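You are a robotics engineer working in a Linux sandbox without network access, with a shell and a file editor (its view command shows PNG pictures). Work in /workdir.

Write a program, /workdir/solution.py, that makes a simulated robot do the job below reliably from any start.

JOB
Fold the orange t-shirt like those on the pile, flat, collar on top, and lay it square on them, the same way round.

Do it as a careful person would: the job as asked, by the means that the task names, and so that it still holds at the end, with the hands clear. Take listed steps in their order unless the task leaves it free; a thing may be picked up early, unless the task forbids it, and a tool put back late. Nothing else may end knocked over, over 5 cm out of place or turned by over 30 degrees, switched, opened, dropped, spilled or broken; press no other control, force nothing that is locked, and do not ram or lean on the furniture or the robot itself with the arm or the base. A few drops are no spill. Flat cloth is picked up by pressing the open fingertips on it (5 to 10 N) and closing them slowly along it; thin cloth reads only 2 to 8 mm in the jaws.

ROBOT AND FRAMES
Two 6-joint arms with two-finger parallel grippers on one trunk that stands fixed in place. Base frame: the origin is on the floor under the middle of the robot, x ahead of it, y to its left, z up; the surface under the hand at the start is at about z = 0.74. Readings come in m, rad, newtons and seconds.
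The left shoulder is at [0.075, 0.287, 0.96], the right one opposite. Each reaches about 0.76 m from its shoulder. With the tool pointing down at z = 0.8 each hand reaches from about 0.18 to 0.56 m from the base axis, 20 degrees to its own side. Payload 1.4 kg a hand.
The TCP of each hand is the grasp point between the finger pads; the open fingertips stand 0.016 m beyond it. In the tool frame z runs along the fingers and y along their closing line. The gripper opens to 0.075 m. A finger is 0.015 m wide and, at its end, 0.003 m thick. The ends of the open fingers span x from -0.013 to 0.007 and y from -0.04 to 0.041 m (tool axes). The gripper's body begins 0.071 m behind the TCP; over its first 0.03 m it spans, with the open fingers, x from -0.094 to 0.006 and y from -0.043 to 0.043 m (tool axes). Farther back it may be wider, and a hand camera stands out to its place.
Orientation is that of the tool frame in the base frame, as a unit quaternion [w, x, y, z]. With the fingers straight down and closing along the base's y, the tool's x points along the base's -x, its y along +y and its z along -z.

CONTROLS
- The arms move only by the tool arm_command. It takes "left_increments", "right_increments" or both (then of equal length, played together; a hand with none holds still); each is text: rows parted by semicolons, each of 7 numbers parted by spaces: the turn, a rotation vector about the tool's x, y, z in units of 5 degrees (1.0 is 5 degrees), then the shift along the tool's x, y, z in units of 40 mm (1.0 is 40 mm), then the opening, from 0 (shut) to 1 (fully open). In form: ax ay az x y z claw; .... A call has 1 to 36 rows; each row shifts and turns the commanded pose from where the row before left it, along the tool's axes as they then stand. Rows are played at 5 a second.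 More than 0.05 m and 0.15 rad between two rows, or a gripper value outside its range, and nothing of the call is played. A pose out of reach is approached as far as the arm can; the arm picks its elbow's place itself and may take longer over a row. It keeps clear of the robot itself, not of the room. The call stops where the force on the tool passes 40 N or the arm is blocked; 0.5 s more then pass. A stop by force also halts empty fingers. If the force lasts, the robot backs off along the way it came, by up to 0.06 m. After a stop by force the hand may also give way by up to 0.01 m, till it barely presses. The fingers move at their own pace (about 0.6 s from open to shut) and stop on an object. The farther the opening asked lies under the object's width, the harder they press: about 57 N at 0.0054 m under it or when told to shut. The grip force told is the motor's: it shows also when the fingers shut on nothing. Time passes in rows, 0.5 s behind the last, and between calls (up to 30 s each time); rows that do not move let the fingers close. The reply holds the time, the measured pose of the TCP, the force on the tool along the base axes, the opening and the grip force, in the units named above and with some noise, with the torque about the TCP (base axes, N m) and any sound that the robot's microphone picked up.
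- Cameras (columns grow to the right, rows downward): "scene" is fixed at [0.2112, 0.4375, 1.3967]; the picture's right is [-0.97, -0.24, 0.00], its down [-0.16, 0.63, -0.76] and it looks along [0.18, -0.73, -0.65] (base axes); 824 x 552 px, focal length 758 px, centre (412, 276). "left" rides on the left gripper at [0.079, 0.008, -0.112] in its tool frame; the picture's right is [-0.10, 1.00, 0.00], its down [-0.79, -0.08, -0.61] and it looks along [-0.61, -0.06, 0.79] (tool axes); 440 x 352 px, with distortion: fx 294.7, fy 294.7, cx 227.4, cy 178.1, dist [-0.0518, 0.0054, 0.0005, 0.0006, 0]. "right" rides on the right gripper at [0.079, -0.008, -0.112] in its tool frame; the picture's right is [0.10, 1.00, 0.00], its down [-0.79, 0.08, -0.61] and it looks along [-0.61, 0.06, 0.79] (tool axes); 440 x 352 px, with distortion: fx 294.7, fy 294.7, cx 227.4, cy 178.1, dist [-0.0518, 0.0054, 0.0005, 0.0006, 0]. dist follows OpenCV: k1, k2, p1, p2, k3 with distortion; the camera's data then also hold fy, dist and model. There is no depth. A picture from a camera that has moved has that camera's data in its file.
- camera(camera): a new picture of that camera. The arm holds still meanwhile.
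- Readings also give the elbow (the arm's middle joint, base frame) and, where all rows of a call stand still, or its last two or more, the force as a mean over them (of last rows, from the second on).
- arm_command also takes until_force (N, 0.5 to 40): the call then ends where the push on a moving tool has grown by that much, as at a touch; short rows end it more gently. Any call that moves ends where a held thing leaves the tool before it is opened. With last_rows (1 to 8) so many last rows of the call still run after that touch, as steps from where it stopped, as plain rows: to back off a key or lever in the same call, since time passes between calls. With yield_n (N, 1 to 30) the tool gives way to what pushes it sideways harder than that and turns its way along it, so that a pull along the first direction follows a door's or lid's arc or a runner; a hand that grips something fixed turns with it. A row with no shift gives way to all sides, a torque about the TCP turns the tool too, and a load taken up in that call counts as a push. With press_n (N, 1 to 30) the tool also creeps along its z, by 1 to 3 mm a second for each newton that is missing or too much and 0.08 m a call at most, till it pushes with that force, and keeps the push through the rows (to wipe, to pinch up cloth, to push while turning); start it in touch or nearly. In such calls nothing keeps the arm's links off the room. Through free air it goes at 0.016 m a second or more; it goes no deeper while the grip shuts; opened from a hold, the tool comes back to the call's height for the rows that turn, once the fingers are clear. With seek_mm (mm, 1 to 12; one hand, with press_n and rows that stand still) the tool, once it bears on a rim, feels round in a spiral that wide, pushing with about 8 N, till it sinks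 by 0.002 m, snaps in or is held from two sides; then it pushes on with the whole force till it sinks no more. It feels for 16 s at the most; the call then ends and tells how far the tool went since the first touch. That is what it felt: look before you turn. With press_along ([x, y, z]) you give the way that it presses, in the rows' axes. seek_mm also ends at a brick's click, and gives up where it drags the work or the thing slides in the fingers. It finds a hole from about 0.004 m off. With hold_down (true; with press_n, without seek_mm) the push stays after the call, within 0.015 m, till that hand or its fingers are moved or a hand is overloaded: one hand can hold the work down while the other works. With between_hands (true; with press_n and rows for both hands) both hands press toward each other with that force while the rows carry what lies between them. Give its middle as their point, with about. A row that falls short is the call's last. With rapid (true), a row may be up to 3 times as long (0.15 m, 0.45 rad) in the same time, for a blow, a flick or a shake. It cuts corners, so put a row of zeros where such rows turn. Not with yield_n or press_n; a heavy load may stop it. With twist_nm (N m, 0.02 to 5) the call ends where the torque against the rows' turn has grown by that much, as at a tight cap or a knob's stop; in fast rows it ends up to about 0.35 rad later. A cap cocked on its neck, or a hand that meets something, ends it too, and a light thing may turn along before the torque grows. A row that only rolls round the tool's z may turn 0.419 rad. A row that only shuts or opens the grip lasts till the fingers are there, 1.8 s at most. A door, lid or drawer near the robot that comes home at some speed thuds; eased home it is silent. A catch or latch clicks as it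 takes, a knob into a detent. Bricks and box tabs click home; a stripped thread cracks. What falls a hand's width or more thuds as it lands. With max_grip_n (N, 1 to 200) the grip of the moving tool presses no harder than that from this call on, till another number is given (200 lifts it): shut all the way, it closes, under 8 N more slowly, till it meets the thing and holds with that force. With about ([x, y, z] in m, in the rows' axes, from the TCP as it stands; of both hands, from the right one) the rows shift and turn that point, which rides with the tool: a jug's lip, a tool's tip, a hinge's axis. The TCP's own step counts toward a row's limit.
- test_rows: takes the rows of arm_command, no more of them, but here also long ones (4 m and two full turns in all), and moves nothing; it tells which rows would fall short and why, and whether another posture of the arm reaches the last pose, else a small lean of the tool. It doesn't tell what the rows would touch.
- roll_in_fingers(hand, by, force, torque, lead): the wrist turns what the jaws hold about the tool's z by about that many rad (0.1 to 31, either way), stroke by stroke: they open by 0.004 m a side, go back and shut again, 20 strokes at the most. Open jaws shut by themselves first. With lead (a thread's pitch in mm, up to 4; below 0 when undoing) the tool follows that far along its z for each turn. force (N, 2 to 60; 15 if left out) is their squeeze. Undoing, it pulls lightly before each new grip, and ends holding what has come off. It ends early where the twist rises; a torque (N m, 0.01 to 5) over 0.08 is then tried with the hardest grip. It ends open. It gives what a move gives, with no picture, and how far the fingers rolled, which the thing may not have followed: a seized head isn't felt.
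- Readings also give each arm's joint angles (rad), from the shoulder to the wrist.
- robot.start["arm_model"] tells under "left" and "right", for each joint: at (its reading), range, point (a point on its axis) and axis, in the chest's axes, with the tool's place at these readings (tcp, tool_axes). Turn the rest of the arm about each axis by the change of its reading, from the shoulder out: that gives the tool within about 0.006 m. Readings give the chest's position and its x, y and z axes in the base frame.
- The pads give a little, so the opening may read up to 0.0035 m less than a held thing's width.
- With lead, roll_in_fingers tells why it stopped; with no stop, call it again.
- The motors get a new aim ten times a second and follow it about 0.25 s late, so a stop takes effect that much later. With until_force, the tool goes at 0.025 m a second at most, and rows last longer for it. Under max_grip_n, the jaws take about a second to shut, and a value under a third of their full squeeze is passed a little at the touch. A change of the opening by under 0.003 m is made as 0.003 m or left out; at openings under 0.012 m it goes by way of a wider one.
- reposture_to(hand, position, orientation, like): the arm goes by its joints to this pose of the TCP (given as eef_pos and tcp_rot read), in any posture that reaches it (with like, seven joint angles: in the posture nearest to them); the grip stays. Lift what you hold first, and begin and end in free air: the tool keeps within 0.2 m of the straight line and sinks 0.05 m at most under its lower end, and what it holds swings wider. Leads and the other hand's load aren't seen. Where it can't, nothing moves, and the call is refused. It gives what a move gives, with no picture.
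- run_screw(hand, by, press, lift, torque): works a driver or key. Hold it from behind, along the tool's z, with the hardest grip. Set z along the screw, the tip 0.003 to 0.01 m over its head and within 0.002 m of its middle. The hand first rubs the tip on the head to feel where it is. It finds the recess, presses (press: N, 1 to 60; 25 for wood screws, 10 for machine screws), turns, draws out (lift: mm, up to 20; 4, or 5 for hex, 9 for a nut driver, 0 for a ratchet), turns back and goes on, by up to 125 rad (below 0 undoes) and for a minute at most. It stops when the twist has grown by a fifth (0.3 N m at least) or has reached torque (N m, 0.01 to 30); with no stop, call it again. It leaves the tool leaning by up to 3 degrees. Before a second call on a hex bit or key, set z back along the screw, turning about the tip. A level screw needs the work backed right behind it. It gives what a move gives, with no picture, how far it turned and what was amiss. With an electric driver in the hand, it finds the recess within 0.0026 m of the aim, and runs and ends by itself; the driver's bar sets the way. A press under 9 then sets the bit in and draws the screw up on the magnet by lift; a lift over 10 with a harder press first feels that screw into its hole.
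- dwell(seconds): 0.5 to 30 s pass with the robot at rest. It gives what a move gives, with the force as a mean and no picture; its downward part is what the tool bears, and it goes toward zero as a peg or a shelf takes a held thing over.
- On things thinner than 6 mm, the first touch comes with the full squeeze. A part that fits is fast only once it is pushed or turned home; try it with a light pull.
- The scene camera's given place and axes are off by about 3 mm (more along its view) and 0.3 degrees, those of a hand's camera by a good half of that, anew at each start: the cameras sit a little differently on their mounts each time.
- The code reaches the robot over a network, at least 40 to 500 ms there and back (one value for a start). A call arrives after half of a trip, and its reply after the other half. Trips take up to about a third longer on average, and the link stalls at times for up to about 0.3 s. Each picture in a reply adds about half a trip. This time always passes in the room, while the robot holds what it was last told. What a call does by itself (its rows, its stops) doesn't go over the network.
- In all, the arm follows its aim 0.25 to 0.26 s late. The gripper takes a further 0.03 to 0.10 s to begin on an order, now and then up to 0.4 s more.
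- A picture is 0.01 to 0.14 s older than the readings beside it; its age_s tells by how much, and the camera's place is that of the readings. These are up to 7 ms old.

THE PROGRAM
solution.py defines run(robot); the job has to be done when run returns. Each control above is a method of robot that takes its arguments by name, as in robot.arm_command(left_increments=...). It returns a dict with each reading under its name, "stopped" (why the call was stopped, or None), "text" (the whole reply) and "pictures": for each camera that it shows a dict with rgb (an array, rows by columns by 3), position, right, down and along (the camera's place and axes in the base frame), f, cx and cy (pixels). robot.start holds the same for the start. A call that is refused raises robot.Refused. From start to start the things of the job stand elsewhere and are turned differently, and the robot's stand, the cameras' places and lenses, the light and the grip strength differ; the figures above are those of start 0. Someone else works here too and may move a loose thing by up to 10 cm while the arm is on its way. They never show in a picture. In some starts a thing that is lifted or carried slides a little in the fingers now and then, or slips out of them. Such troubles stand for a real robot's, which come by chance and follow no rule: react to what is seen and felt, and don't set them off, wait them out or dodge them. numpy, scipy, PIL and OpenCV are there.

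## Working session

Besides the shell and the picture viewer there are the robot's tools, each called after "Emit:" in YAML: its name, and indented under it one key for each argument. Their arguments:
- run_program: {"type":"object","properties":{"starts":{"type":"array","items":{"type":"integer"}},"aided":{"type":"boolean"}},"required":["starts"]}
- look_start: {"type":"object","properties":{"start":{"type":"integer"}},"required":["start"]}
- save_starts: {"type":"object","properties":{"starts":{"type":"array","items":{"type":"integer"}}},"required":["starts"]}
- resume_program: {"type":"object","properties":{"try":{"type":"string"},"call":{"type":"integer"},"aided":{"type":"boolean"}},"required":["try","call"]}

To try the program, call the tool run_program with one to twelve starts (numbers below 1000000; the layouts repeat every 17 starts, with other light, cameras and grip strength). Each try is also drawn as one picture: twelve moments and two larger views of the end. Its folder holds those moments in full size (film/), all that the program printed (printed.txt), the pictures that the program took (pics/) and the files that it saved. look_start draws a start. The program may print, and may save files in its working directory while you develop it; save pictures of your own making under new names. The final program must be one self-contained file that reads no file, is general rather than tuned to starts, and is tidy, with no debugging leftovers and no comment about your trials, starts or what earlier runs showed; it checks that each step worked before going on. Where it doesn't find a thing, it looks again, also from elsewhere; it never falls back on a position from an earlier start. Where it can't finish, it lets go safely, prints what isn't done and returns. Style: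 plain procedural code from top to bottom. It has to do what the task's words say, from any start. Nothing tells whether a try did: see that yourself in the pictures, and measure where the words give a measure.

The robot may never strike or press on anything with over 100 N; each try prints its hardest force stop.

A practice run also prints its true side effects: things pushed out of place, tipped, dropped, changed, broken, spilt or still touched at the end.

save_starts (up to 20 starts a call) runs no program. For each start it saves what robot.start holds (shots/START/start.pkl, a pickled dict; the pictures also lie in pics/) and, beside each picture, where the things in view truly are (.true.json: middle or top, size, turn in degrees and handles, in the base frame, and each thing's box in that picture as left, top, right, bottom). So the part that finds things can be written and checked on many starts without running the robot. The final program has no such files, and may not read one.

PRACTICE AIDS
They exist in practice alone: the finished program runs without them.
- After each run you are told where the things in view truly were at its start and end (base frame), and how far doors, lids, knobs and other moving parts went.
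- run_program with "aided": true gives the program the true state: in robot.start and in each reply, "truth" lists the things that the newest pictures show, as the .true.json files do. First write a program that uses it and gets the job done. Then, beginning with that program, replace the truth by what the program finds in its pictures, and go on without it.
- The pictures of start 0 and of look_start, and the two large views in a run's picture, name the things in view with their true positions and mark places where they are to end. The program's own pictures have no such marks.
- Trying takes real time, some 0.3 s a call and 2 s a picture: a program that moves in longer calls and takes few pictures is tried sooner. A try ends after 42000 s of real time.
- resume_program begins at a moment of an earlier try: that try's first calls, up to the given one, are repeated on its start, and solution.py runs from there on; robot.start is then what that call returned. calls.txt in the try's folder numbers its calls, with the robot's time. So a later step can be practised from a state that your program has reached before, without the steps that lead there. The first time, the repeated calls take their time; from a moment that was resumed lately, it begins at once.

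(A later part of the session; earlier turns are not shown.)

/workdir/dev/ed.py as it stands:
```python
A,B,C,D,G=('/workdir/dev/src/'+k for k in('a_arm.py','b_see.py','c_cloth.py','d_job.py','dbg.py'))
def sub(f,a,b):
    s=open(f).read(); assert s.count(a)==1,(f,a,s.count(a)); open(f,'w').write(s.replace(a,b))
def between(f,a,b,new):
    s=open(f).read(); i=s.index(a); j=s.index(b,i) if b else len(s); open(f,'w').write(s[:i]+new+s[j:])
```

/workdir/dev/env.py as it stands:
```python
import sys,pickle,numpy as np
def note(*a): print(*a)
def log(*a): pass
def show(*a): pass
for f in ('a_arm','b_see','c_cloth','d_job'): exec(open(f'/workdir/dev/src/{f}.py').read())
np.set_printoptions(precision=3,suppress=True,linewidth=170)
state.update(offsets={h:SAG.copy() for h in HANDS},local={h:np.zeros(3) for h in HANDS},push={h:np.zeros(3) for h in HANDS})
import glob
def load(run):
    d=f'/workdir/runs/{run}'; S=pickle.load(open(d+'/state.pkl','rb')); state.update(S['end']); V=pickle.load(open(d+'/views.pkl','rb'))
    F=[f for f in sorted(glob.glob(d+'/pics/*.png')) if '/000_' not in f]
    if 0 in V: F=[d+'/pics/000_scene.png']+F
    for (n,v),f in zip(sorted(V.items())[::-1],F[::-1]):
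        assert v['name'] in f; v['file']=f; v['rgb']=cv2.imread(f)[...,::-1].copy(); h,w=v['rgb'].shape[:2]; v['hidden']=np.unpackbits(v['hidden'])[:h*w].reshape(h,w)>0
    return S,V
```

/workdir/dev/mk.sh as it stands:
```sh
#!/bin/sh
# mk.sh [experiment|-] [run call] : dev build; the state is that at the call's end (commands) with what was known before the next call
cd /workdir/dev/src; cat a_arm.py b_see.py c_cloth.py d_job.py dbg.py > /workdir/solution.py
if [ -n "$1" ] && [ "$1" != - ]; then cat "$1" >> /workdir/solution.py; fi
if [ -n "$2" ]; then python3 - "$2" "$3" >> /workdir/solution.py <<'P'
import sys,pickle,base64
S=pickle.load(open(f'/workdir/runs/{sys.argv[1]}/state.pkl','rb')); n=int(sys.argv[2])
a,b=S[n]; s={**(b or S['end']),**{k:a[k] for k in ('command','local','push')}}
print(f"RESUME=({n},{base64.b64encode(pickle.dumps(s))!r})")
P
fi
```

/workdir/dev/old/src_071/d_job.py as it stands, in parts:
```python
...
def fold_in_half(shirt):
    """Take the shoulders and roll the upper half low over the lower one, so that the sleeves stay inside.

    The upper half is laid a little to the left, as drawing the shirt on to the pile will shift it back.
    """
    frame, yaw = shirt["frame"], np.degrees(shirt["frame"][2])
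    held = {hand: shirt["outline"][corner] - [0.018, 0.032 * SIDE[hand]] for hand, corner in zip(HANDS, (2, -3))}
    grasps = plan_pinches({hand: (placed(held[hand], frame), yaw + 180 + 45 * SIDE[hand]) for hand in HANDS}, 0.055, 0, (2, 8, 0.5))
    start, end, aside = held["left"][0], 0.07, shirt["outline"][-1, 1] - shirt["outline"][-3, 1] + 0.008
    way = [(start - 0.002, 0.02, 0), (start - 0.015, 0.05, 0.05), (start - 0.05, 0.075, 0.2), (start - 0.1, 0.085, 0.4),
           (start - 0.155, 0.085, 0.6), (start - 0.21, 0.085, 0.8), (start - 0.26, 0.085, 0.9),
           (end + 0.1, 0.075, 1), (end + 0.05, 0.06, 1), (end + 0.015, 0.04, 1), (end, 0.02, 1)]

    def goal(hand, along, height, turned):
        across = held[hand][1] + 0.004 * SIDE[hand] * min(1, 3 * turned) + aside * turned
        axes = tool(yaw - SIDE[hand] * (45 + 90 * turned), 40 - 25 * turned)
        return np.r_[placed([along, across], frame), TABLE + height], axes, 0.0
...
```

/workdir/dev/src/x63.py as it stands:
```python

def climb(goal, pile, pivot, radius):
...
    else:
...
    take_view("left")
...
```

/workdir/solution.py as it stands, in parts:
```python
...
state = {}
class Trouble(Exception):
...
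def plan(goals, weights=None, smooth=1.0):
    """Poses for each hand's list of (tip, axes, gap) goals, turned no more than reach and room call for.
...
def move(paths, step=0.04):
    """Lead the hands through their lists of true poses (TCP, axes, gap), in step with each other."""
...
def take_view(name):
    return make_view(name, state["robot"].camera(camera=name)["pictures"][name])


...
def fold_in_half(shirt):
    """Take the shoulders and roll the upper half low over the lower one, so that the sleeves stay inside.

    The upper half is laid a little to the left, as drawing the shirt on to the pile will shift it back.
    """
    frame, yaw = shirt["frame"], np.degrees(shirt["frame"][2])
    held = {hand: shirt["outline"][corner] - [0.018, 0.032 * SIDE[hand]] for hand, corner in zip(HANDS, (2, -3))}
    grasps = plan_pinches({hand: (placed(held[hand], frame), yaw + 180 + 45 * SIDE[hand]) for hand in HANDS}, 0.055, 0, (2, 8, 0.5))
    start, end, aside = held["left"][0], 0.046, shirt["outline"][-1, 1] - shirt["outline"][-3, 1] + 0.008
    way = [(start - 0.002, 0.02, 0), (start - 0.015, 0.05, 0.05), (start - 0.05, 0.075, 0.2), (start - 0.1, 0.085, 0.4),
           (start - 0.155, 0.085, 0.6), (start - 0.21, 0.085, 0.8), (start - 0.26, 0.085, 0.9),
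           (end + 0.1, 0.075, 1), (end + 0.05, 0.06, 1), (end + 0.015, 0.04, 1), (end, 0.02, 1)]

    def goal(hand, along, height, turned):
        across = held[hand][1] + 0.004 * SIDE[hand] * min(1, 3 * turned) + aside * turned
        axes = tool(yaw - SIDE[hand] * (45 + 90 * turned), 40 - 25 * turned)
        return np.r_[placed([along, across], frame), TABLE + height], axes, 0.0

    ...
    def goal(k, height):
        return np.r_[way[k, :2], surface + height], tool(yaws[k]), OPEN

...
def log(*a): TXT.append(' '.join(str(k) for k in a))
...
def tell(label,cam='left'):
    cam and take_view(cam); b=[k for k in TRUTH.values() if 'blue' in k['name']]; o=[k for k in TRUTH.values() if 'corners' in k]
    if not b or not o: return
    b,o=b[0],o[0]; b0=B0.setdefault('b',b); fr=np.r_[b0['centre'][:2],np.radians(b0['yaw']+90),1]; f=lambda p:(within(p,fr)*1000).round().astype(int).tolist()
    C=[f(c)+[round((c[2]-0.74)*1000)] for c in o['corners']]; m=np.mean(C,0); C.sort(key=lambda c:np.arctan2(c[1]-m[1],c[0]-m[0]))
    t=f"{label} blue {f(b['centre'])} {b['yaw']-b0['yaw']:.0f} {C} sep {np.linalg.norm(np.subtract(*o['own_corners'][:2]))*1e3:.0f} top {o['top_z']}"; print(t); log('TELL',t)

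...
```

View /tmp/fin71.png

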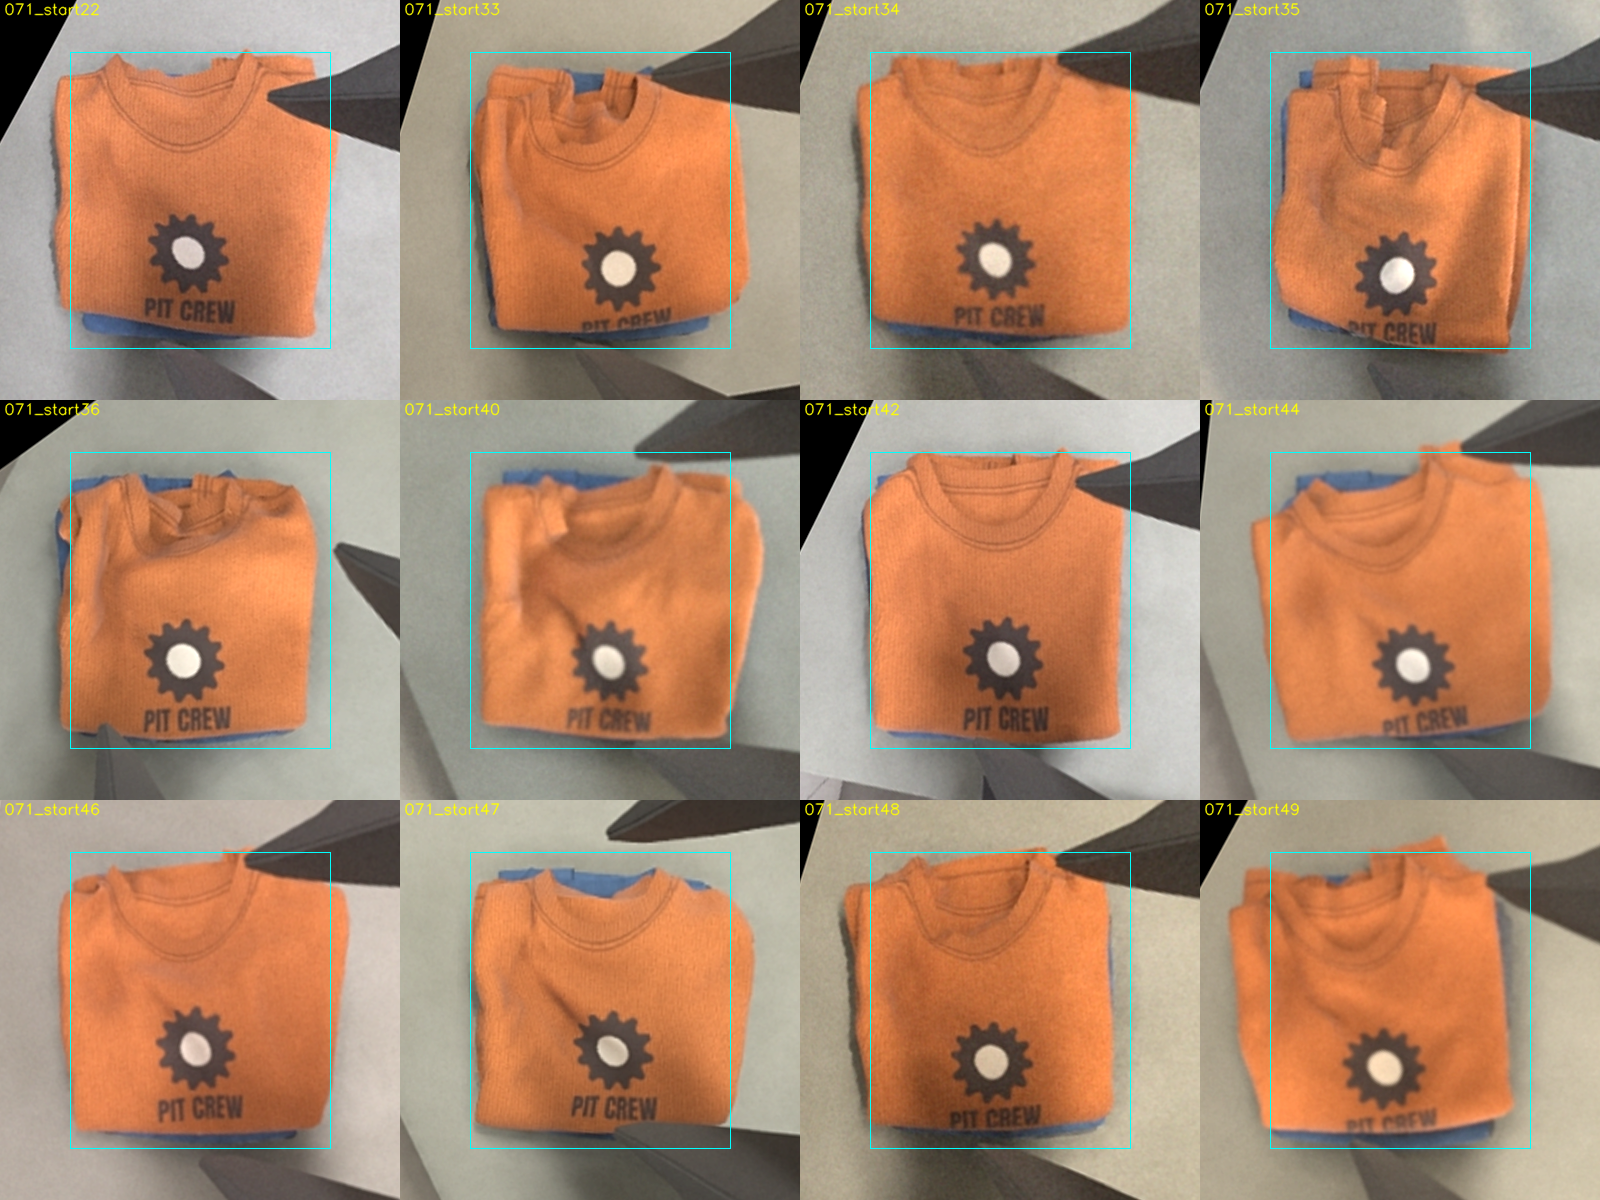

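```bash
cd /workdir/dev && cp -r src old/src_071 && python3 - <<'E'
import pickle
L=pickle.load(open('/workdir/runs/071_start40/log.pkl','rb'))
for n,tag,r,c in L[::-1]:
    if r.get('truth'):
        for t in r['truth']: print(t)
        break
E
python3 - <<'E'
import sys; sys.path.insert(0,'/workdir/dev')
from ed import *
sub(D,'start, end, aside = held["left"][0], 0.07,','start, end, aside = held["left"][0], 0.046,')
open('/workdir/dev/src/x63.py','w').write('''
def climb(goal, pile, pivot, radius):
    pts=[goal(a, 0.045 + min(0.92 * radius, np.sqrt(radius ** 2 - (a - pivot) ** 2)) - b, 15) for a,b in ((-0.072, 0.04), (-0.061, 0.031), (-0.051, 0.022), (-0.041, 0.011), (-0.031, 0.003), (-0.02, 0))]
    path=plan({"left": pts}, {"left": (4, 1, 1)})["left"]
    if pile["frame"][1]>0.405:
        move({"left":path[:3]},0.007); tell("a")
        state["reply"]=state["robot"].dwell(seconds=10); tell("b")
        move({"left":path[3:]},0.007)
    else:
        move({"left":path},0.007)
    take_view("left")
    return 0.0,0.0
''')
E
./mk.sh x63.py && python3 -m py_compile /workdir/solution.py && echo ok
```

```text
{'name': 'orange t-shirt', 'centre': [0.514, 0.368, 0.798], 'corners': [[0.569, 0.226, 0.778], [0.635, 0.407, 0.785], [0.471, 0.498, 0.797], [0.385, 0.321, 0.787]], 'top_z': 0.832, 'own_corners': [[0.631, 0.372, 0.783], [0.606, 0.281, 0.789], [0.528, 0.356, 0.791], [0.495, 0.362, 0.797]], 'lies_open': 0.25, 'neck': [0.609, 0.339, 0.794]}
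{'name': 'folded blue t-shirt', 'centre': [0.526, 0.375, 0.771], 'size': [0.215, 0.244, 0.021], 'yaw': -115.0, 'tilt': 0, 'foot_top_z': [0.761, 0.781]}
ok
```

Emit:
run_program:
  starts: [22,33,34,35,36,40,42,44,46,47,48,49]
  aided: true

```text
start 22: the program ran to its end; ended at 231 s after 104 calls; force stops 0; side effects: none; picture: runs/072_start22/film.png
truly, at the start (base frame, m): orange t-shirt middle [0.437, -0.114, 0.742], its own corners (two of the hem, then the upper outer ends) [[0.185, -0.307, 0.742], [0.17, 0.058, 0.742], [0.552, 0.166, 0.743], [0.575, -0.383, 0.743]], the middle of its top edge [0.661, -0.105, 0.742], 100% lying open; folded blue t-shirt middle [0.362, 0.375, 0.771], turned -90.0 degrees; folded grey t-shirt middle [0.362, 0.376, 0.75], turned -92.0 degrees
truly, at the end (base frame, m): orange t-shirt middle [0.36, 0.367, 0.793], its own corners (two of the hem, then the upper outer ends) [[0.473, 0.411, 0.788], [0.469, 0.325, 0.789], [0.407, 0.365, 0.786], [0.336, 0.372, 0.786]], the middle of its top edge [0.475, 0.369, 0.783], 27% lying open; folded blue t-shirt middle [0.358, 0.388, 0.771], turned -89.0 degrees; folded grey t-shirt middle [0.362, 0.376, 0.75], turned -92.0 degrees
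[68] off shoulders 0.0029 0.0028
[79] off [ -0.053  -0.103 179.244]
[86] off [0.015 0.003 3.782]
start blue [0, 0] 0 [[-76, -380, 25], [130, -369, 20], [126, -169, 7], [-96, -184, 25]] sep 37 top 0.778
[95] off gap 0.0071
high blue [-4, 13] 1 [[-110, -129, 34], [95, -133, 19], [88, 8, 150], [-90, 29, 157]] sep 80 top 0.947
[102] off pile [ 0.003 -0.008 -3.308] [0.223 0.211]
end blue [-4, 13] 1 [[-110, -101, 46], [94, -126, 40], [109, 89, 65], [-98, 100, 63]] sep 86 top 0.821

start 33: the program ran to its end; ended at 250 s after 102 calls; force stops 0; side effects: none; picture: runs/072_start33/film.png
truly, at the start (base frame, m): orange t-shirt middle [0.457, -0.112, 0.742], its own corners (two of the hem, then the upper outer ends) [[0.193, -0.289, 0.742], [0.201, 0.075, 0.742], [0.589, 0.159, 0.743], [0.578, -0.389, 0.742]], the middle of its top edge [0.681, -0.117, 0.742], 100% lying open; folded blue t-shirt middle [0.356, 0.334, 0.771], turned -98.0 degrees; folded grey t-shirt middle [0.357, 0.328, 0.75], turned -100.0 degrees
truly, at the end (base frame, m): orange t-shirt middle [0.354, 0.333, 0.795], its own corners (two of the hem, then the upper outer ends) [[0.47, 0.361, 0.793], [0.448, 0.276, 0.809], [0.404, 0.326, 0.798], [0.357, 0.307, 0.79]], the middle of its top edge [0.456, 0.326, 0.8], 26% lying open; folded blue t-shirt middle [0.353, 0.355, 0.771], turned -95.0 degrees; folded grey t-shirt middle [0.356, 0.328, 0.75], turned -100.0 degrees
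[67] off shoulders 0.0038 0.0032
[78] off [   0.025   -0.053 -171.797]
[85] off [ 0.018 -0.009 -2.847]
start blue [0, 0] 0 [[-102, -376, 11], [94, -399, 10], [132, -191, 4], [-97, -177, 17]] sep 20 top 0.776
[93] off gap 0.0078
high blue [-4, 15] 2 [[-97, -122, 23], [97, -112, 25], [77, 8, 196], [-93, 32, 154]] sep 94 top 0.972
[100] off pile [ 0.002 -0.001  5.089] [0.221 0.214]
end blue [-6, 20] 3 [[-99, -107, 57], [95, -106, 29], [104, 110, 52], [-101, 95, 50]] sep 89 top 0.829

start 34: the program ran to its end; ended at 212 s after 102 calls; force stops 0; side effects: none; picture: runs/072_start34/film.png
truly, at the start (base frame, m): orange t-shirt middle [0.457, -0.049, 0.742], its own corners (two of the hem, then the upper outer ends) [[0.19, -0.221, 0.742], [0.205, 0.144, 0.742], [0.594, 0.221, 0.743], [0.573, -0.328, 0.743]], the middle of its top edge [0.681, -0.057, 0.742], 100% lying open; folded blue t-shirt middle [0.383, 0.349, 0.771], turned -95.0 degrees; folded grey t-shirt middle [0.383, 0.346, 0.75], turned -96.0 degrees
truly, at the end (base frame, m): orange t-shirt middle [0.382, 0.354, 0.795], its own corners (two of the hem, then the upper outer ends) [[0.492, 0.373, 0.792], [0.488, 0.307, 0.79], [0.442, 0.348, 0.787], [0.379, 0.344, 0.788]], the middle of its top edge [0.495, 0.361, 0.789], 27% lying open; folded blue t-shirt middle [0.383, 0.349, 0.771], turned -95.0 degrees; folded grey t-shirt middle [0.383, 0.346, 0.75], turned -96.0 degrees
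[66] off shoulders 0.0026 0.004
[77] off [  -0.044   -0.08  -174.554]
[84] off [ 0.006 -0.011 -1.733]
start blue [0, 0] 0 [[-93, -373, 13], [115, -387, 16], [134, -193, 5], [-98, -180, 18]] sep 26 top 0.777
[93] off gap 0.0076
high blue [0, 0] 0 [[-101, -135, 50], [98, -131, 29], [95, 7, 170], [-80, 35, 158]] sep 66 top 0.962
[100] off pile [ 0.002  0.006 -2.51 ] [0.227 0.213]
end blue [0, 0] 0 [[-106, -90, 67], [105, -106, 44], [94, 115, 66], [-86, 111, 54]] sep 66 top 0.829

start 35: the program ran to its end; ended at 260 s after 101 calls; force stops 0; side effects: none; picture: runs/072_start35/film.png
truly, at the start (base frame, m): orange t-shirt middle [0.442, -0.038, 0.742], its own corners (two of the hem, then the upper outer ends) [[0.187, -0.227, 0.742], [0.178, 0.138, 0.742], [0.562, 0.24, 0.743], [0.576, -0.309, 0.743]], the middle of its top edge [0.666, -0.032, 0.742], 100% lying open; folded blue t-shirt middle [0.422, 0.395, 0.771], turned -94.0 degrees; folded grey t-shirt middle [0.422, 0.392, 0.75], turned -96.0 degrees
truly, at the end (base frame, m): orange t-shirt middle [0.414, 0.393, 0.796], its own corners (two of the hem, then the upper outer ends) [[0.523, 0.423, 0.783], [0.525, 0.368, 0.792], [0.458, 0.432, 0.795], [0.42, 0.369, 0.79]], the middle of its top edge [0.517, 0.392, 0.786], 24% lying open; folded blue t-shirt middle [0.422, 0.395, 0.771], turned -94.0 degrees; folded grey t-shirt middle [0.422, 0.392, 0.75], turned -96.0 degrees
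[66] off shoulders 0.0032 0.0037
[77] off [  -0.077   -0.139 -177.67 ]
[84] off [-0.002 -0.011 -3.023]
start blue [0, 0] 0 [[-130, -379, 6], [96, -386, 13], [109, -209, 4], [-124, -186, 13]] sep 30 top 0.775
[92] off gap 0.0068
high blue [0, 0] 0 [[-116, -121, 38], [94, -125, 50], [65, 21, 137], [-75, 39, 135]] sep 53 top 0.953
[99] off pile [-0.007 -0.001  0.608] [0.221 0.203]
end blue [0, 0] 0 [[-121, -97, 49], [105, -107, 44], [89, 102, 75], [-93, 94, 49]] sep 56 top 0.826

start 36: the program ran to its end; ended at 232 s after 109 calls; force stops 0; side effects: none; picture: runs/072_start36/film.png
truly, at the start (base frame, m): orange t-shirt middle [0.436, -0.041, 0.742], its own corners (two of the hem, then the upper outer ends) [[0.176, -0.223, 0.742], [0.177, 0.142, 0.743], [0.563, 0.233, 0.743], [0.562, -0.316, 0.743]], the middle of its top edge [0.66, -0.042, 0.742], 100% lying open; folded blue t-shirt middle [0.388, 0.411, 0.771], turned -61.0 degrees; folded grey t-shirt middle [0.388, 0.412, 0.75], turned -63.0 degrees
truly, at the end (base frame, m): orange t-shirt middle [0.375, 0.41, 0.796], its own corners (two of the hem, then the upper outer ends) [[0.459, 0.492, 0.794], [0.484, 0.451, 0.792], [0.394, 0.477, 0.799], [0.384, 0.385, 0.796]], the middle of its top edge [0.454, 0.472, 0.788], 25% lying open; folded blue t-shirt middle [0.388, 0.411, 0.771], turned -61.0 degrees
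[66] off shoulders 0.0032 0.0029
[69] !! ["left hand out of reach, approached as far as the arm can: row 6 (row 6: the arm would meet the robot's body; short by 0.025 m and 0.14 rad)"]
Trying again: the arm fell short of its way (out of reach).
[81] off [ -0.278  -0.043 143.357]
[88] off [ 0.002  0.004 -2.551]
start blue [0, 0] 0 [[-117, -360, 14], [115, -358, 2], [118, -180, 4], [-116, -168, 12]] sep 33 top 0.775
[96] off gap 0.0074
a blue [0, 0] 0 [[-116, -133, 21], [89, -138, 33], [85, -15, 156], [-93, 6, 150]] sep 59 top 0.945
b blue [0, 0] 0 [[-116, -133, 22], [89, -138, 33], [91, -23, 161], [-92, 6, 151]] sep 58 top 0.947
high blue [0, 0] 0 [[-118, -120, 39], [101, -120, 25], [88, 7, 168], [-97, 33, 154]] sep 60 top 0.954
[107] off pile [-0.005  0.002  0.56 ] [0.225 0.201]
end blue [0, 0] 0 [[-119, -92, 45], [106, -99, 50], [97, 88, 48], [-105, 99, 46]] sep 48 top 0.827

start 40: the program ran to its end; ended at 247 s after 101 calls; force stops 0; side effects: none; picture: runs/072_start40/film.png
truly, at the start (base frame, m): orange t-shirt middle [0.501, -0.103, 0.742], its own corners (two of the hem, then the upper outer ends) [[0.242, -0.287, 0.742], [0.24, 0.078, 0.743], [0.626, 0.172, 0.743], [0.629, -0.377, 0.743]], the middle of its top edge [0.725, -0.102, 0.742], 100% lying open; folded blue t-shirt middle [0.526, 0.375, 0.771], turned -115.0 degrees; folded grey t-shirt middle [0.527, 0.379, 0.75], turned -116.0 degrees
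truly, at the end (base frame, m): orange t-shirt middle [0.522, 0.368, 0.794], its own corners (two of the hem, then the upper outer ends) [[0.625, 0.365, 0.79], [0.614, 0.291, 0.785], [0.558, 0.305, 0.796], [0.514, 0.357, 0.793]], the middle of its top edge [0.627, 0.337, 0.787], 27% lying open; folded blue t-shirt middle [0.528, 0.393, 0.771], turned -114.0 degrees
[66] off shoulders 0.0032 0.0027
[77] off [  -0.01    -0.135 -153.87 ]
[84] off [ 0.005 -0.013 -4.033]
start blue [0, 0] 0 [[-107, -388, 9], [99, -404, 13], [121, -198, 10], [-98, -189, 27]] sep 13 top 0.782
[92] off gap 0.0077
high blue [-6, 17] 1 [[-99, -107, 23], [98, -128, 11], [87, 0, 189], [-73, 34, 164]] sep 79 top 0.971
[99] off pile [ 0.001 -0.006 -1.097] [0.21 0.22]
end blue [-6, 17] 1 [[-101, -107, 41], [98, -122, 22], [94, 103, 43], [-97, 93, 60]] sep 75 top 0.834

start 42: the program ran to its end; ended at 236 s after 106 calls; force stops 0; side effects: none; picture: runs/072_start42/film.png
truly, at the start (base frame, m): orange t-shirt middle [0.452, -0.016, 0.742], its own corners (two of the hem, then the upper outer ends) [[0.175, -0.171, 0.742], [0.212, 0.192, 0.742], [0.606, 0.244, 0.742], [0.55, -0.302, 0.742]], the middle of its top edge [0.675, -0.039, 0.742], 100% lying open; folded blue t-shirt middle [0.303, 0.45, 0.771], turned -76.0 degrees; folded grey t-shirt middle [0.306, 0.457, 0.75], turned -77.0 degrees
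truly, at the end (base frame, m): orange t-shirt middle [0.296, 0.45, 0.794], its own corners (two of the hem, then the upper outer ends) [[0.387, 0.506, 0.791], [0.4, 0.466, 0.792], [0.326, 0.498, 0.793], [0.328, 0.434, 0.79]], the middle of its top edge [0.401, 0.485, 0.789], 25% lying open; folded blue t-shirt middle [0.288, 0.474, 0.771], turned -72.0 degrees
[66] off shoulders 0.0017 0.0034
[77] off [ -0.102  -0.162 158.446]
[84] off [ 0.014 -0.007 11.657]
start blue [0, 0] 0 [[-77, -393, 17], [138, -346, 7], [107, -171, 2], [-122, -210, 21]] sep 31 top 0.775
[93] off gap 0.0067
a blue [0, 0] 0 [[-110, -148, 20], [100, -130, 43], [79, -15, 153], [-95, 6, 132]] sep 47 top 0.946
b blue [0, 0] 0 [[-109, -148, 21], [101, -129, 43], [80, -16, 154], [-95, 6, 133]] sep 47 top 0.947
high blue [-7, 22] 3 [[-112, -123, 33], [104, -95, 33], [77, 12, 160], [-98, 35, 140]] sep 47 top 0.954
[104] off pile [-0.003  0.003  3.701] [0.218 0.212]
end blue [-9, 27] 4 [[-110, -98, 63], [105, -87, 33], [84, 118, 57], [-95, 92, 54]] sep 42 top 0.822

start 44: the program ran to its end; ended at 281 s after 135 calls; force stops 0; side effects: none; picture: runs/072_start44/film.png
truly, at the start (base frame, m): orange t-shirt middle [0.523, -0.108, 0.742], its own corners (two of the hem, then the upper outer ends) [[0.249, -0.268, 0.742], [0.279, 0.095, 0.742], [0.672, 0.155, 0.743], [0.627, -0.392, 0.742]], the middle of its top edge [0.746, -0.126, 0.742], 100% lying open; folded blue t-shirt middle [0.535, 0.381, 0.771], turned -108.0 degrees; folded grey t-shirt middle [0.535, 0.38, 0.75], turned -109.0 degrees
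truly, at the end (base frame, m): orange t-shirt middle [0.53, 0.379, 0.796], its own corners (two of the hem, then the upper outer ends) [[0.623, 0.37, 0.787], [0.627, 0.323, 0.79], [0.566, 0.365, 0.787], [0.51, 0.385, 0.794]], the middle of its top edge [0.642, 0.362, 0.785], 26% lying open; folded blue t-shirt middle [0.535, 0.381, 0.771], turned -108.0 degrees; folded grey t-shirt middle [0.535, 0.38, 0.75], turned -109.0 degrees
Trying again: the right hand has no hold of the shirt.
[100] off shoulders 0.0032 0.0032
[111] off [  -0.065   -0.149 -164.328]
[118] off [ 0.    -0.005 -3.459]
start blue [0, 0] 0 [[-113, -368, 17], [101, -382, 23], [109, -205, 13], [-107, -177, 24]] sep 10 top 0.781
[126] off gap 0.0076
high blue [0, 0] 0 [[-112, -117, 37], [99, -133, 28], [89, -1, 160], [-80, 37, 148]] sep 50 top 0.966
[133] off pile [ 0.003 -0.003 -6.339] [0.213 0.22 ]
end blue [0, 0] 0 [[-112, -93, 57], [100, -119, 47], [94, 96, 62], [-84, 98, 44]] sep 47 top 0.832

start 46: the program ran to its end; ended at 227 s after 105 calls; force stops 0; side effects: none; picture: runs/072_start46/film.png
truly, at the start (base frame, m): orange t-shirt middle [0.462, -0.022, 0.742], its own corners (two of the hem, then the upper outer ends) [[0.199, -0.2, 0.742], [0.205, 0.164, 0.743], [0.593, 0.25, 0.743], [0.585, -0.299, 0.743]], the middle of its top edge [0.686, -0.026, 0.742], 100% lying open; folded blue t-shirt middle [0.442, 0.472, 0.771], turned -91.0 degrees; folded grey t-shirt middle [0.442, 0.472, 0.75], turned -93.0 degrees
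truly, at the end (base frame, m): orange t-shirt middle [0.44, 0.463, 0.793], its own corners (two of the hem, then the upper outer ends) [[0.544, 0.531, 0.788], [0.555, 0.434, 0.789], [0.482, 0.458, 0.788], [0.434, 0.46, 0.791]], the middle of its top edge [0.554, 0.481, 0.785], 27% lying open; folded blue t-shirt middle [0.435, 0.491, 0.771], turned -91.0 degrees; folded grey t-shirt middle [0.442, 0.472, 0.75], turned -93.0 degrees
[66] off shoulders 0.0041 0.0046
[77] off [ -0.116  -0.193 178.893]
[84] off [-0.009 -0.003  2.511]
start blue [0, 0] 0 [[-111, -380, 14], [94, -388, 15], [92, -173, 10], [-130, -192, 25]] sep 23 top 0.782
[92] off gap 0.0078
a blue [-7, 19] 0 [[-96, -146, 20], [88, -150, 7], [105, -57, 162], [-92, 3, 156]] sep 90 top 0.952
b blue [-7, 19] 0 [[-96, -146, 20], [88, -150, 7], [105, -55, 162], [-92, 3, 156]] sep 91 top 0.952
high blue [-7, 19] 0 [[-91, -135, 33], [105, -119, 19], [76, 11, 170], [-99, 27, 157]] sep 92 top 0.96
[103] off pile [ 0.003 -0.007  3.861] [0.219 0.217]
end blue [-7, 19] 0 [[-89, -117, 68], [103, -115, 22], [82, 110, 49], [-105, 86, 50]] sep 98 top 0.826

start 47: the program ran to its end; ended at 302 s after 149 calls; force stops 0; side effects: none; picture: runs/072_start47/film.png
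truly, at the start (base frame, m): orange t-shirt middle [0.542, -0.135, 0.742], its own corners (two of the hem, then the upper outer ends) [[0.253, -0.266, 0.742], [0.321, 0.093, 0.743], [0.717, 0.111, 0.742], [0.615, -0.428, 0.743]], the middle of its top edge [0.762, -0.177, 0.742], 100% lying open; folded blue t-shirt middle [0.427, 0.36, 0.771], turned -117.0 degrees; folded grey t-shirt middle [0.428, 0.365, 0.75], turned -118.0 degrees
truly, at the end (base frame, m): orange t-shirt middle [0.424, 0.373, 0.796], its own corners (two of the hem, then the upper outer ends) [[0.51, 0.34, 0.788], [0.514, 0.296, 0.788], [0.481, 0.394, 0.804], [0.397, 0.375, 0.788]], the middle of its top edge [0.519, 0.319, 0.788], 24% lying open; folded blue t-shirt middle [0.427, 0.36, 0.771], turned -117.0 degrees
Trying again: the right hand has no hold of the shirt.
[114] off shoulders 0.0035 0.0028
[125] off [   0.052   -0.089 -152.433]
[132] off [ 0.014 -0.009  3.353]
start blue [0, 0] 0 [[-49, -383, 12], [184, -356, 11], [163, -197, 11], [-59, -192, 21]] sep 12 top 0.779
[140] off gap 0.0069
high blue [0, 0] 0 [[-114, -122, 37], [103, -112, 47], [78, -5, 161], [-117, 13, 175]] sep 51 top 0.96
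[147] off pile [-0.004  0.01  -0.765] [0.221 0.195]
end blue [0, 0] 0 [[-115, -87, 48], [107, -89, 43], [96, 92, 81], [-108, 104, 55]] sep 44 top 0.828

start 48: the program ran to its end; ended at 225 s after 101 calls; force stops 0; side effects: none; picture: runs/072_start48/film.png
truly, at the start (base frame, m): orange t-shirt middle [0.443, -0.125, 0.742], its own corners (two of the hem, then the upper outer ends) [[0.194, -0.322, 0.742], [0.173, 0.043, 0.743], [0.554, 0.157, 0.743], [0.585, -0.391, 0.743]], the middle of its top edge [0.667, -0.112, 0.742], 100% lying open; folded blue t-shirt middle [0.461, 0.351, 0.771], turned -99.0 degrees; folded grey t-shirt middle [0.462, 0.345, 0.75], turned -100.0 degrees
truly, at the end (base frame, m): orange t-shirt middle [0.461, 0.363, 0.795], its own corners (two of the hem, then the upper outer ends) [[0.574, 0.375, 0.792], [0.575, 0.341, 0.794], [0.507, 0.405, 0.795], [0.45, 0.327, 0.79]], the middle of its top edge [0.572, 0.349, 0.793], 25% lying open; folded blue t-shirt middle [0.46, 0.369, 0.771], turned -96.0 degrees; folded grey t-shirt middle [0.462, 0.346, 0.75], turned -100.0 degrees
[66] off shoulders 0.0029 0.0026
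[77] off [  -0.081   -0.084 -169.088]
[84] off [-0.013 -0.008 -1.815]
start blue [0, 0] 0 [[-124, -371, 12], [86, -384, 9], [107, -185, 12], [-121, -179, 20]] sep 21 top 0.774
[92] off gap 0.0067
high blue [-2, 11] 2 [[-107, -110, 38], [108, -115, 55], [95, 13, 173], [-88, 33, 166]] sep 38 top 0.953
[99] off pile [0.004 0.009 0.098] [0.222 0.2  ]
end blue [-4, 18] 3 [[-108, -87, 56], [122, -77, 50], [101, 106, 51], [-107, 106, 51]] sep 34 top 0.825

start 49: the program ran to its end; ended at 256 s after 104 calls; force stops 0; side effects: none; picture: runs/072_start49/film.png
truly, at the start (base frame, m): orange t-shirt middle [0.493, -0.005, 0.742], its own corners (two of the hem, then the upper outer ends) [[0.231, -0.184, 0.742], [0.236, 0.181, 0.743], [0.624, 0.267, 0.743], [0.616, -0.282, 0.743]], the middle of its top edge [0.717, -0.009, 0.742], 100% lying open; folded blue t-shirt middle [0.515, 0.451, 0.771], turned -72.0 degrees; folded grey t-shirt middle [0.517, 0.458, 0.75], turned -74.0 degrees
truly, at the end (base frame, m): orange t-shirt middle [0.512, 0.455, 0.796], its own corners (two of the hem, then the upper outer ends) [[0.597, 0.528, 0.792], [0.633, 0.475, 0.794], [0.541, 0.505, 0.799], [0.51, 0.454, 0.789]], the middle of its top edge [0.616, 0.492, 0.796], 26% lying open; folded blue t-shirt middle [0.515, 0.452, 0.771], turned -72.0 degrees; folded grey t-shirt middle [0.517, 0.458, 0.75], turned -74.0 degrees
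[64] off shoulders 0.0037 0.0032
[75] off [ -0.298  -0.11  162.93 ]
[82] off [-0.012  0.002  2.913]
start blue [0, 0] 0 [[-115, -368, 14], [112, -355, 8], [98, -168, 9], [-127, -180, 10]] sep 34 top 0.783
[91] off gap 0.0074
a blue [0, 0] 0 [[-88, -152, 14], [98, -144, 30], [89, -21, 153], [-101, 0, 130]] sep 57 top 0.943
b blue [0, 0] 0 [[-88, -151, 14], [99, -143, 31], [89, -18, 154], [-101, 1, 130]] sep 57 top 0.944
high blue [0, 0] 0 [[-86, -132, 38], [100, -123, 42], [91, 9, 167], [-97, 31, 141]] sep 64 top 0.958
[102] off pile [0.004 0.001 4.859] [0.222 0.212]
end blue [0, 1] 0 [[-93, -99, 55], [110, -96, 52], [97, 101, 44], [-104, 92, 47]] sep 64 top 0.826
```

```bash
cd /workdir/dev && python3 fin.py /tmp/fin72.png 400 '072*' 2>&1 | tail -3
```

```text
(no output)
```

View /tmp/fin72.png

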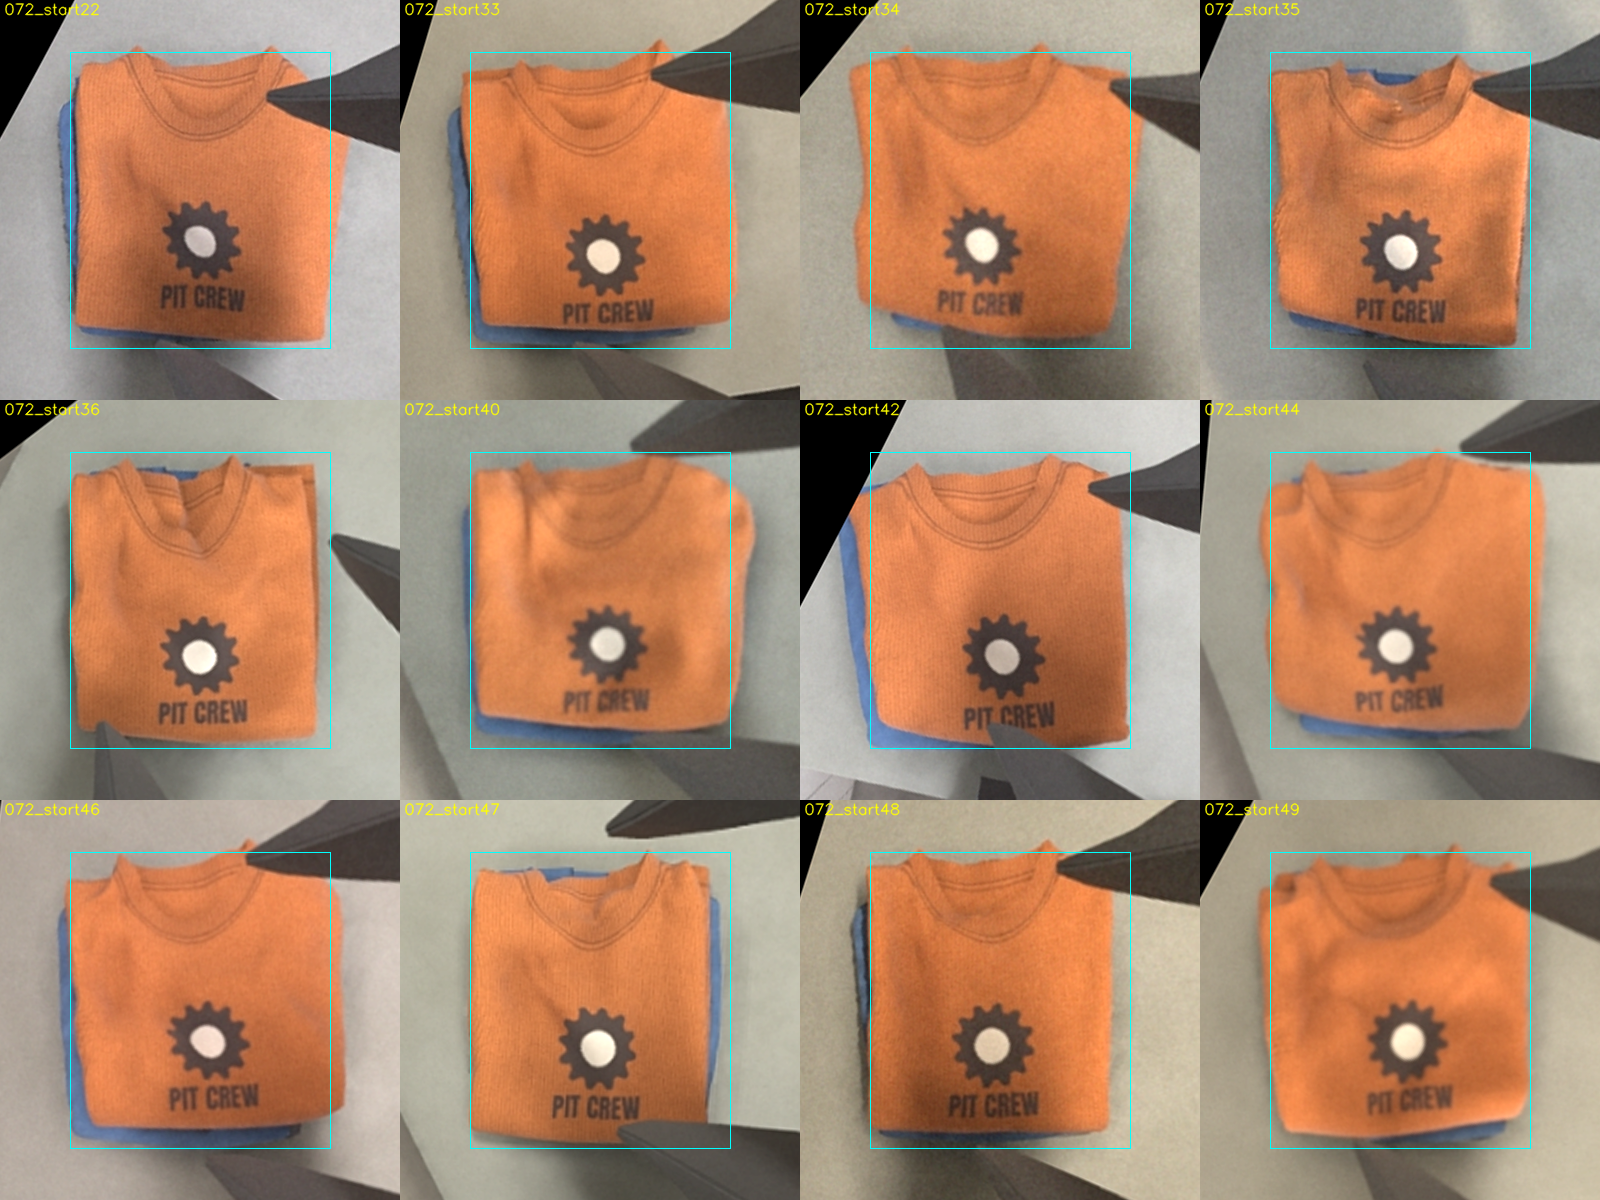

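```bash
cd /workdir/dev && grep -n "fold_in_half" ../runs/072_start36/log.txt | cut -c1-200 | tail -14; grep -n "fit strip" ../runs/072_start36/log.txt | cut -c1-200; for r in 072_start44 072_start47 070_start44; do echo $r; grep -n -B14 "let_go" ../runs/$r/log.txt | head -15 | cut -c1-190; done
```

```text
101:[62] fold_in_half<attempt<fold t=124.9 w=736 n=2 l tip=[0.642 0.076 0.778] err=[-4.  1.  0.] F=[ 1. -0.  2.] gap=0.055 gf=0
102:[62] fold_in_half<attempt<fold t=124.9 w=736 n=2 r tip=[ 0.627 -0.095  0.773] err=[-0.  2.  4.] F=[-3. -0.  0.] gap=0.055 gf=0
103:[63] settle<fold_in_half<attempt camera {'camera': 'left'} w=736
105:[64] settle<fold_in_half<attempt camera {'camera': 'right'} w=737
107:[65] pinch<fold_in_half<attempt t=127.1 w=750 n=3 l tip=[0.64  0.073 0.746] err=[-2. -1.  5.] F=[-1.  2.  3.] gap=0.055 gf=0
108:[65] pinch<fold_in_half<attempt t=127.1 w=750 n=3 r tip=[ 0.624 -0.095  0.738] err=[0. 3. 9.] F=[-2. -1.  4.] gap=0.055 gf=0
111:[66] pinch<fold_in_half<attempt t=129.6 w=791 n=9 l tip=[0.624 0.055 0.747] err=[11. -4. 11.] F=[ 4. -1.  2.] gap=0.0032 gf=45
112:[66] pinch<fold_in_half<attempt t=129.6 w=791 n=9 r tip=[ 0.614 -0.078  0.737] err=[17.  4. 12.] F=[ 3. -0.  9.] gap=0.0029 gf=48
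114:[67] fold_in_half<attempt<fold t=130.5 w=806 n=1 l tip=[0.626 0.052 0.754] err=[ 4. -3.  8.] F=[-5.  0.  1.] gap=0.0032 gf=46
115:[67] fold_in_half<attempt<fold t=130.5 w=806 n=1 r tip=[ 0.617 -0.072  0.744] err=[7. 3. 6.] F=[-4. -3.  1.] gap=0.0029 gf=49
116:[68] fold_in_half<attempt<fold t=136.3 w=911 n=24 l tip=[0.225 0.067 0.761] err=[ 6. -4.  1.] F=[-2.  2.  1.] gap=0.0032 gf=45
117:[68] fold_in_half<attempt<fold t=136.3 w=911 n=24 r tip=[ 0.208 -0.071  0.763] err=[ 1. -2.  4.] F=[-0.  0.  2.] gap=0.0026 gf=47
118:[69] fold_in_half<attempt<fold t=138.2 w=940 n=7 l tip=[0.198 0.1   0.765] err=[  5.  -8. -65.] F=[ 1. -2. -1.] gap=0.0143 gf=0
119:[69] fold_in_half<attempt<fold t=138.2 w=940 n=7 r tip=[ 0.189 -0.09   0.787] err=[  2.   8. -38.] F=[ 1.  1. -1.] gap=0.0137 gf=0
94:## fit strip [0.17  0.007] -2.4 [-0.003 -0.005 -0.008 -0.001 -0.005 -0.012  0.002  0.002 -0.005] 0.99
072_start44
68-## settle left [3. 4.] 0.99 123
69-[43] fold_side<attempt<fold t=84.1 w=316 n=5 l tip=[ 0.26  -0.183  0.772] err=[ 2. -6.  3.] F=[-0.  0.  0.] gap=0.0448 gf=0
70-[44] pinch<fold_side<attempt t=85.4 w=326 n=3 l tip=[ 0.249 -0.168  0.744] err=[-7.  4.  9.] F=[-3.  6.  9.] gap=0.0444 gf=0
71-   touch left 1.2 0.004
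72-[45] pinch<fold_side<attempt t=87.9 w=360 n=9 l tip=[ 0.247 -0.167  0.744] err=[  3. -14.  10.] F=[ 4. -3. 12.] gap=0.0022 gf=53
73-[46] fold_side<attempt<fold t=91.2 w=403 n=13 l tip=[ 0.248 -0.152  0.757] err=[ 1.  3. -4.] F=[-1. -1. -1.] gap=0.0022 gf=53
74-[46] fold_side<attempt<fold t=91.2 w=403 n=13 r tip=[ 0.6   -0.276  0.77 ] err=[-0.  2.  2.] F=[ 0. -0.  0.] gap=0.0446 gf=0
75-[47] settle<fold_side<attempt camera {'camera': 'right'} w=406
76-## settle right [18. 22.] 0.98 57
77-[48] pinch<fold_side<attempt t=92.8 w=422 n=3 r tip=[ 0.575 -0.3    0.739] err=[-8.  1.  5.] F=[ 1. -1.  9.] gap=0.0444 gf=0
78-   touch right -2.1 0.004
79-[49] pinch<fold_side<attempt t=93.7 w=433 n=1 r tip=[ 0.575 -0.299  0.738] err=[-7.  2.  8.] F=[-1. -0. 14.] gap=0.0444 gf=0
80-   touch right -3.4 0.009
81-[50] pinch<fold_side<attempt t=96.2 w=467 n=9 r tip=[ 0.585 -0.282  0.738] err=[ 2. -3.  9.] F=[ 1. -1. 13.] gap=0.0 gf=19
82:[51] let_go<attempt<fold t=98.0 w=494 n=5 l tip=[ 0.251 -0.156  0.78 ] err=[ 2. -3. -2.] F=[ 1.  0. -1.] gap=0.03 gf=0
072_start47
70-[44] pinch<fold_side<attempt t=84.2 w=357 n=3 l tip=[ 0.276 -0.183  0.746] err=[-2.  1.  5.] F=[-3.  4.  3.] gap=0.0444 gf=0
71-   touch left 2.8 0.004
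72-[45] pinch<fold_side<attempt t=86.6 w=388 n=9 l tip=[ 0.265 -0.174  0.747] err=[ 0. -8.  9.] F=[ 4. -3.  7.] gap=0.0028 gf=49
73-[46] fold_side<attempt<fold t=90.1 w=441 n=14 l tip=[ 0.26  -0.161  0.762] err=[-2.  3. -2.] F=[ 2. -3. -2.] gap=0.0025 gf=50
74-[46] fold_side<attempt<fold t=90.1 w=441 n=14 r tip=[ 0.631 -0.262  0.774] err=[3. 2. 5.] F=[-5. -1. -0.] gap=0.0451 gf=0
75-[47] settle<fold_side<attempt camera {'camera': 'right'} w=444
76-## settle right [28.  9.] 0.88 67
77-[48] pinch<fold_side<attempt t=91.5 w=465 n=3 r tip=[ 0.591 -0.274  0.739] err=[-5.  3.  5.] F=[-0. -0. 10.] gap=0.0451 gf=0
78-   touch right -4.0 0.004
79-[49] pinch<fold_side<attempt t=92.4 w=478 n=1 r tip=[ 0.595 -0.273  0.737] err=[-2.  3.  9.] F=[-1.  0. 15.] gap=0.0451 gf=0
80-   touch right -5.4 0.009
81-[50] pinch<fold_side<attempt t=93.2 w=491 n=1 r tip=[ 0.594 -0.273  0.737] err=[-3.  3. 13.] F=[-3. -0. 20.] gap=0.0451 gf=0
82-   touch right -6.3 0.014
83-[51] pinch<fold_side<attempt t=95.7 w=528 n=9 r tip=[ 0.6   -0.255  0.739] err=[ 4. -1. 12.] F=[-2. -1. 16.] gap=0.0 gf=39
84:[52] let_go<attempt<fold t=97.5 w=551 n=5 l tip=[ 0.262 -0.164  0.784] err=[ 2. -3. -3.] F=[ 0. -1. -2.] gap=0.0301 gf=0
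070_start44
68-## settle left [3. 5.] 0.98 123
69-[43] fold_side<attempt<fold t=84.9 w=335 n=5 l tip=[ 0.258 -0.178  0.771] err=[-0. -2.  2.] F=[-3.  3.  1.] gap=0.045 gf=0
70-[44] pinch<fold_side<attempt t=86.3 w=341 n=3 l tip=[ 0.256 -0.174  0.744] err=[-3.  1.  7.] F=[0. 1. 8.] gap=0.0448 gf=0
71-   touch left 0.6 0.004
72-[45] pinch<fold_side<attempt t=88.8 w=364 n=9 l tip=[ 0.249 -0.165  0.744] err=[  2. -10.  10.] F=[ 3. -2. 13.] gap=0.0028 gf=53
73-[46] fold_side<attempt<fold t=92.1 w=397 n=13 l tip=[ 0.248 -0.151  0.756] err=[ 0.  3. -4.] F=[ 2. -2. -0.] gap=0.0028 gf=52
74-[46] fold_side<attempt<fold t=92.1 w=397 n=13 r tip=[ 0.603 -0.271  0.769] err=[1. 2. 2.] F=[-6. -0.  1.] gap=0.0448 gf=0
75-[47] settle<fold_side<attempt camera {'camera': 'right'} w=399
76-## settle right [20. 21.] 0.98 55
77-[48] pinch<fold_side<attempt t=93.6 w=412 n=3 r tip=[ 0.577 -0.295  0.739] err=[-4.  1.  4.] F=[ 3. -0.  8.] gap=0.0448 gf=0
78-   touch right -2.1 0.004
79-[49] pinch<fold_side<attempt t=94.5 w=419 n=1 r tip=[ 0.577 -0.294  0.738] err=[-3.  1.  8.] F=[-2. -1.  9.] gap=0.0448 gf=0
80-   touch right -3.4 0.009
81-[50] pinch<fold_side<attempt t=97.0 w=445 n=9 r tip=[ 0.584 -0.277  0.738] err=[ 3. -3.  8.] F=[-0. -2. 11.] gap=0.0 gf=25
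82:[51] let_go<attempt<fold t=98.8 w=465 n=5 l tip=[ 0.251 -0.154  0.779] err=[ 2. -3. -2.] F=[-1.  0. -1.] gap=0.0296 gf=0
```

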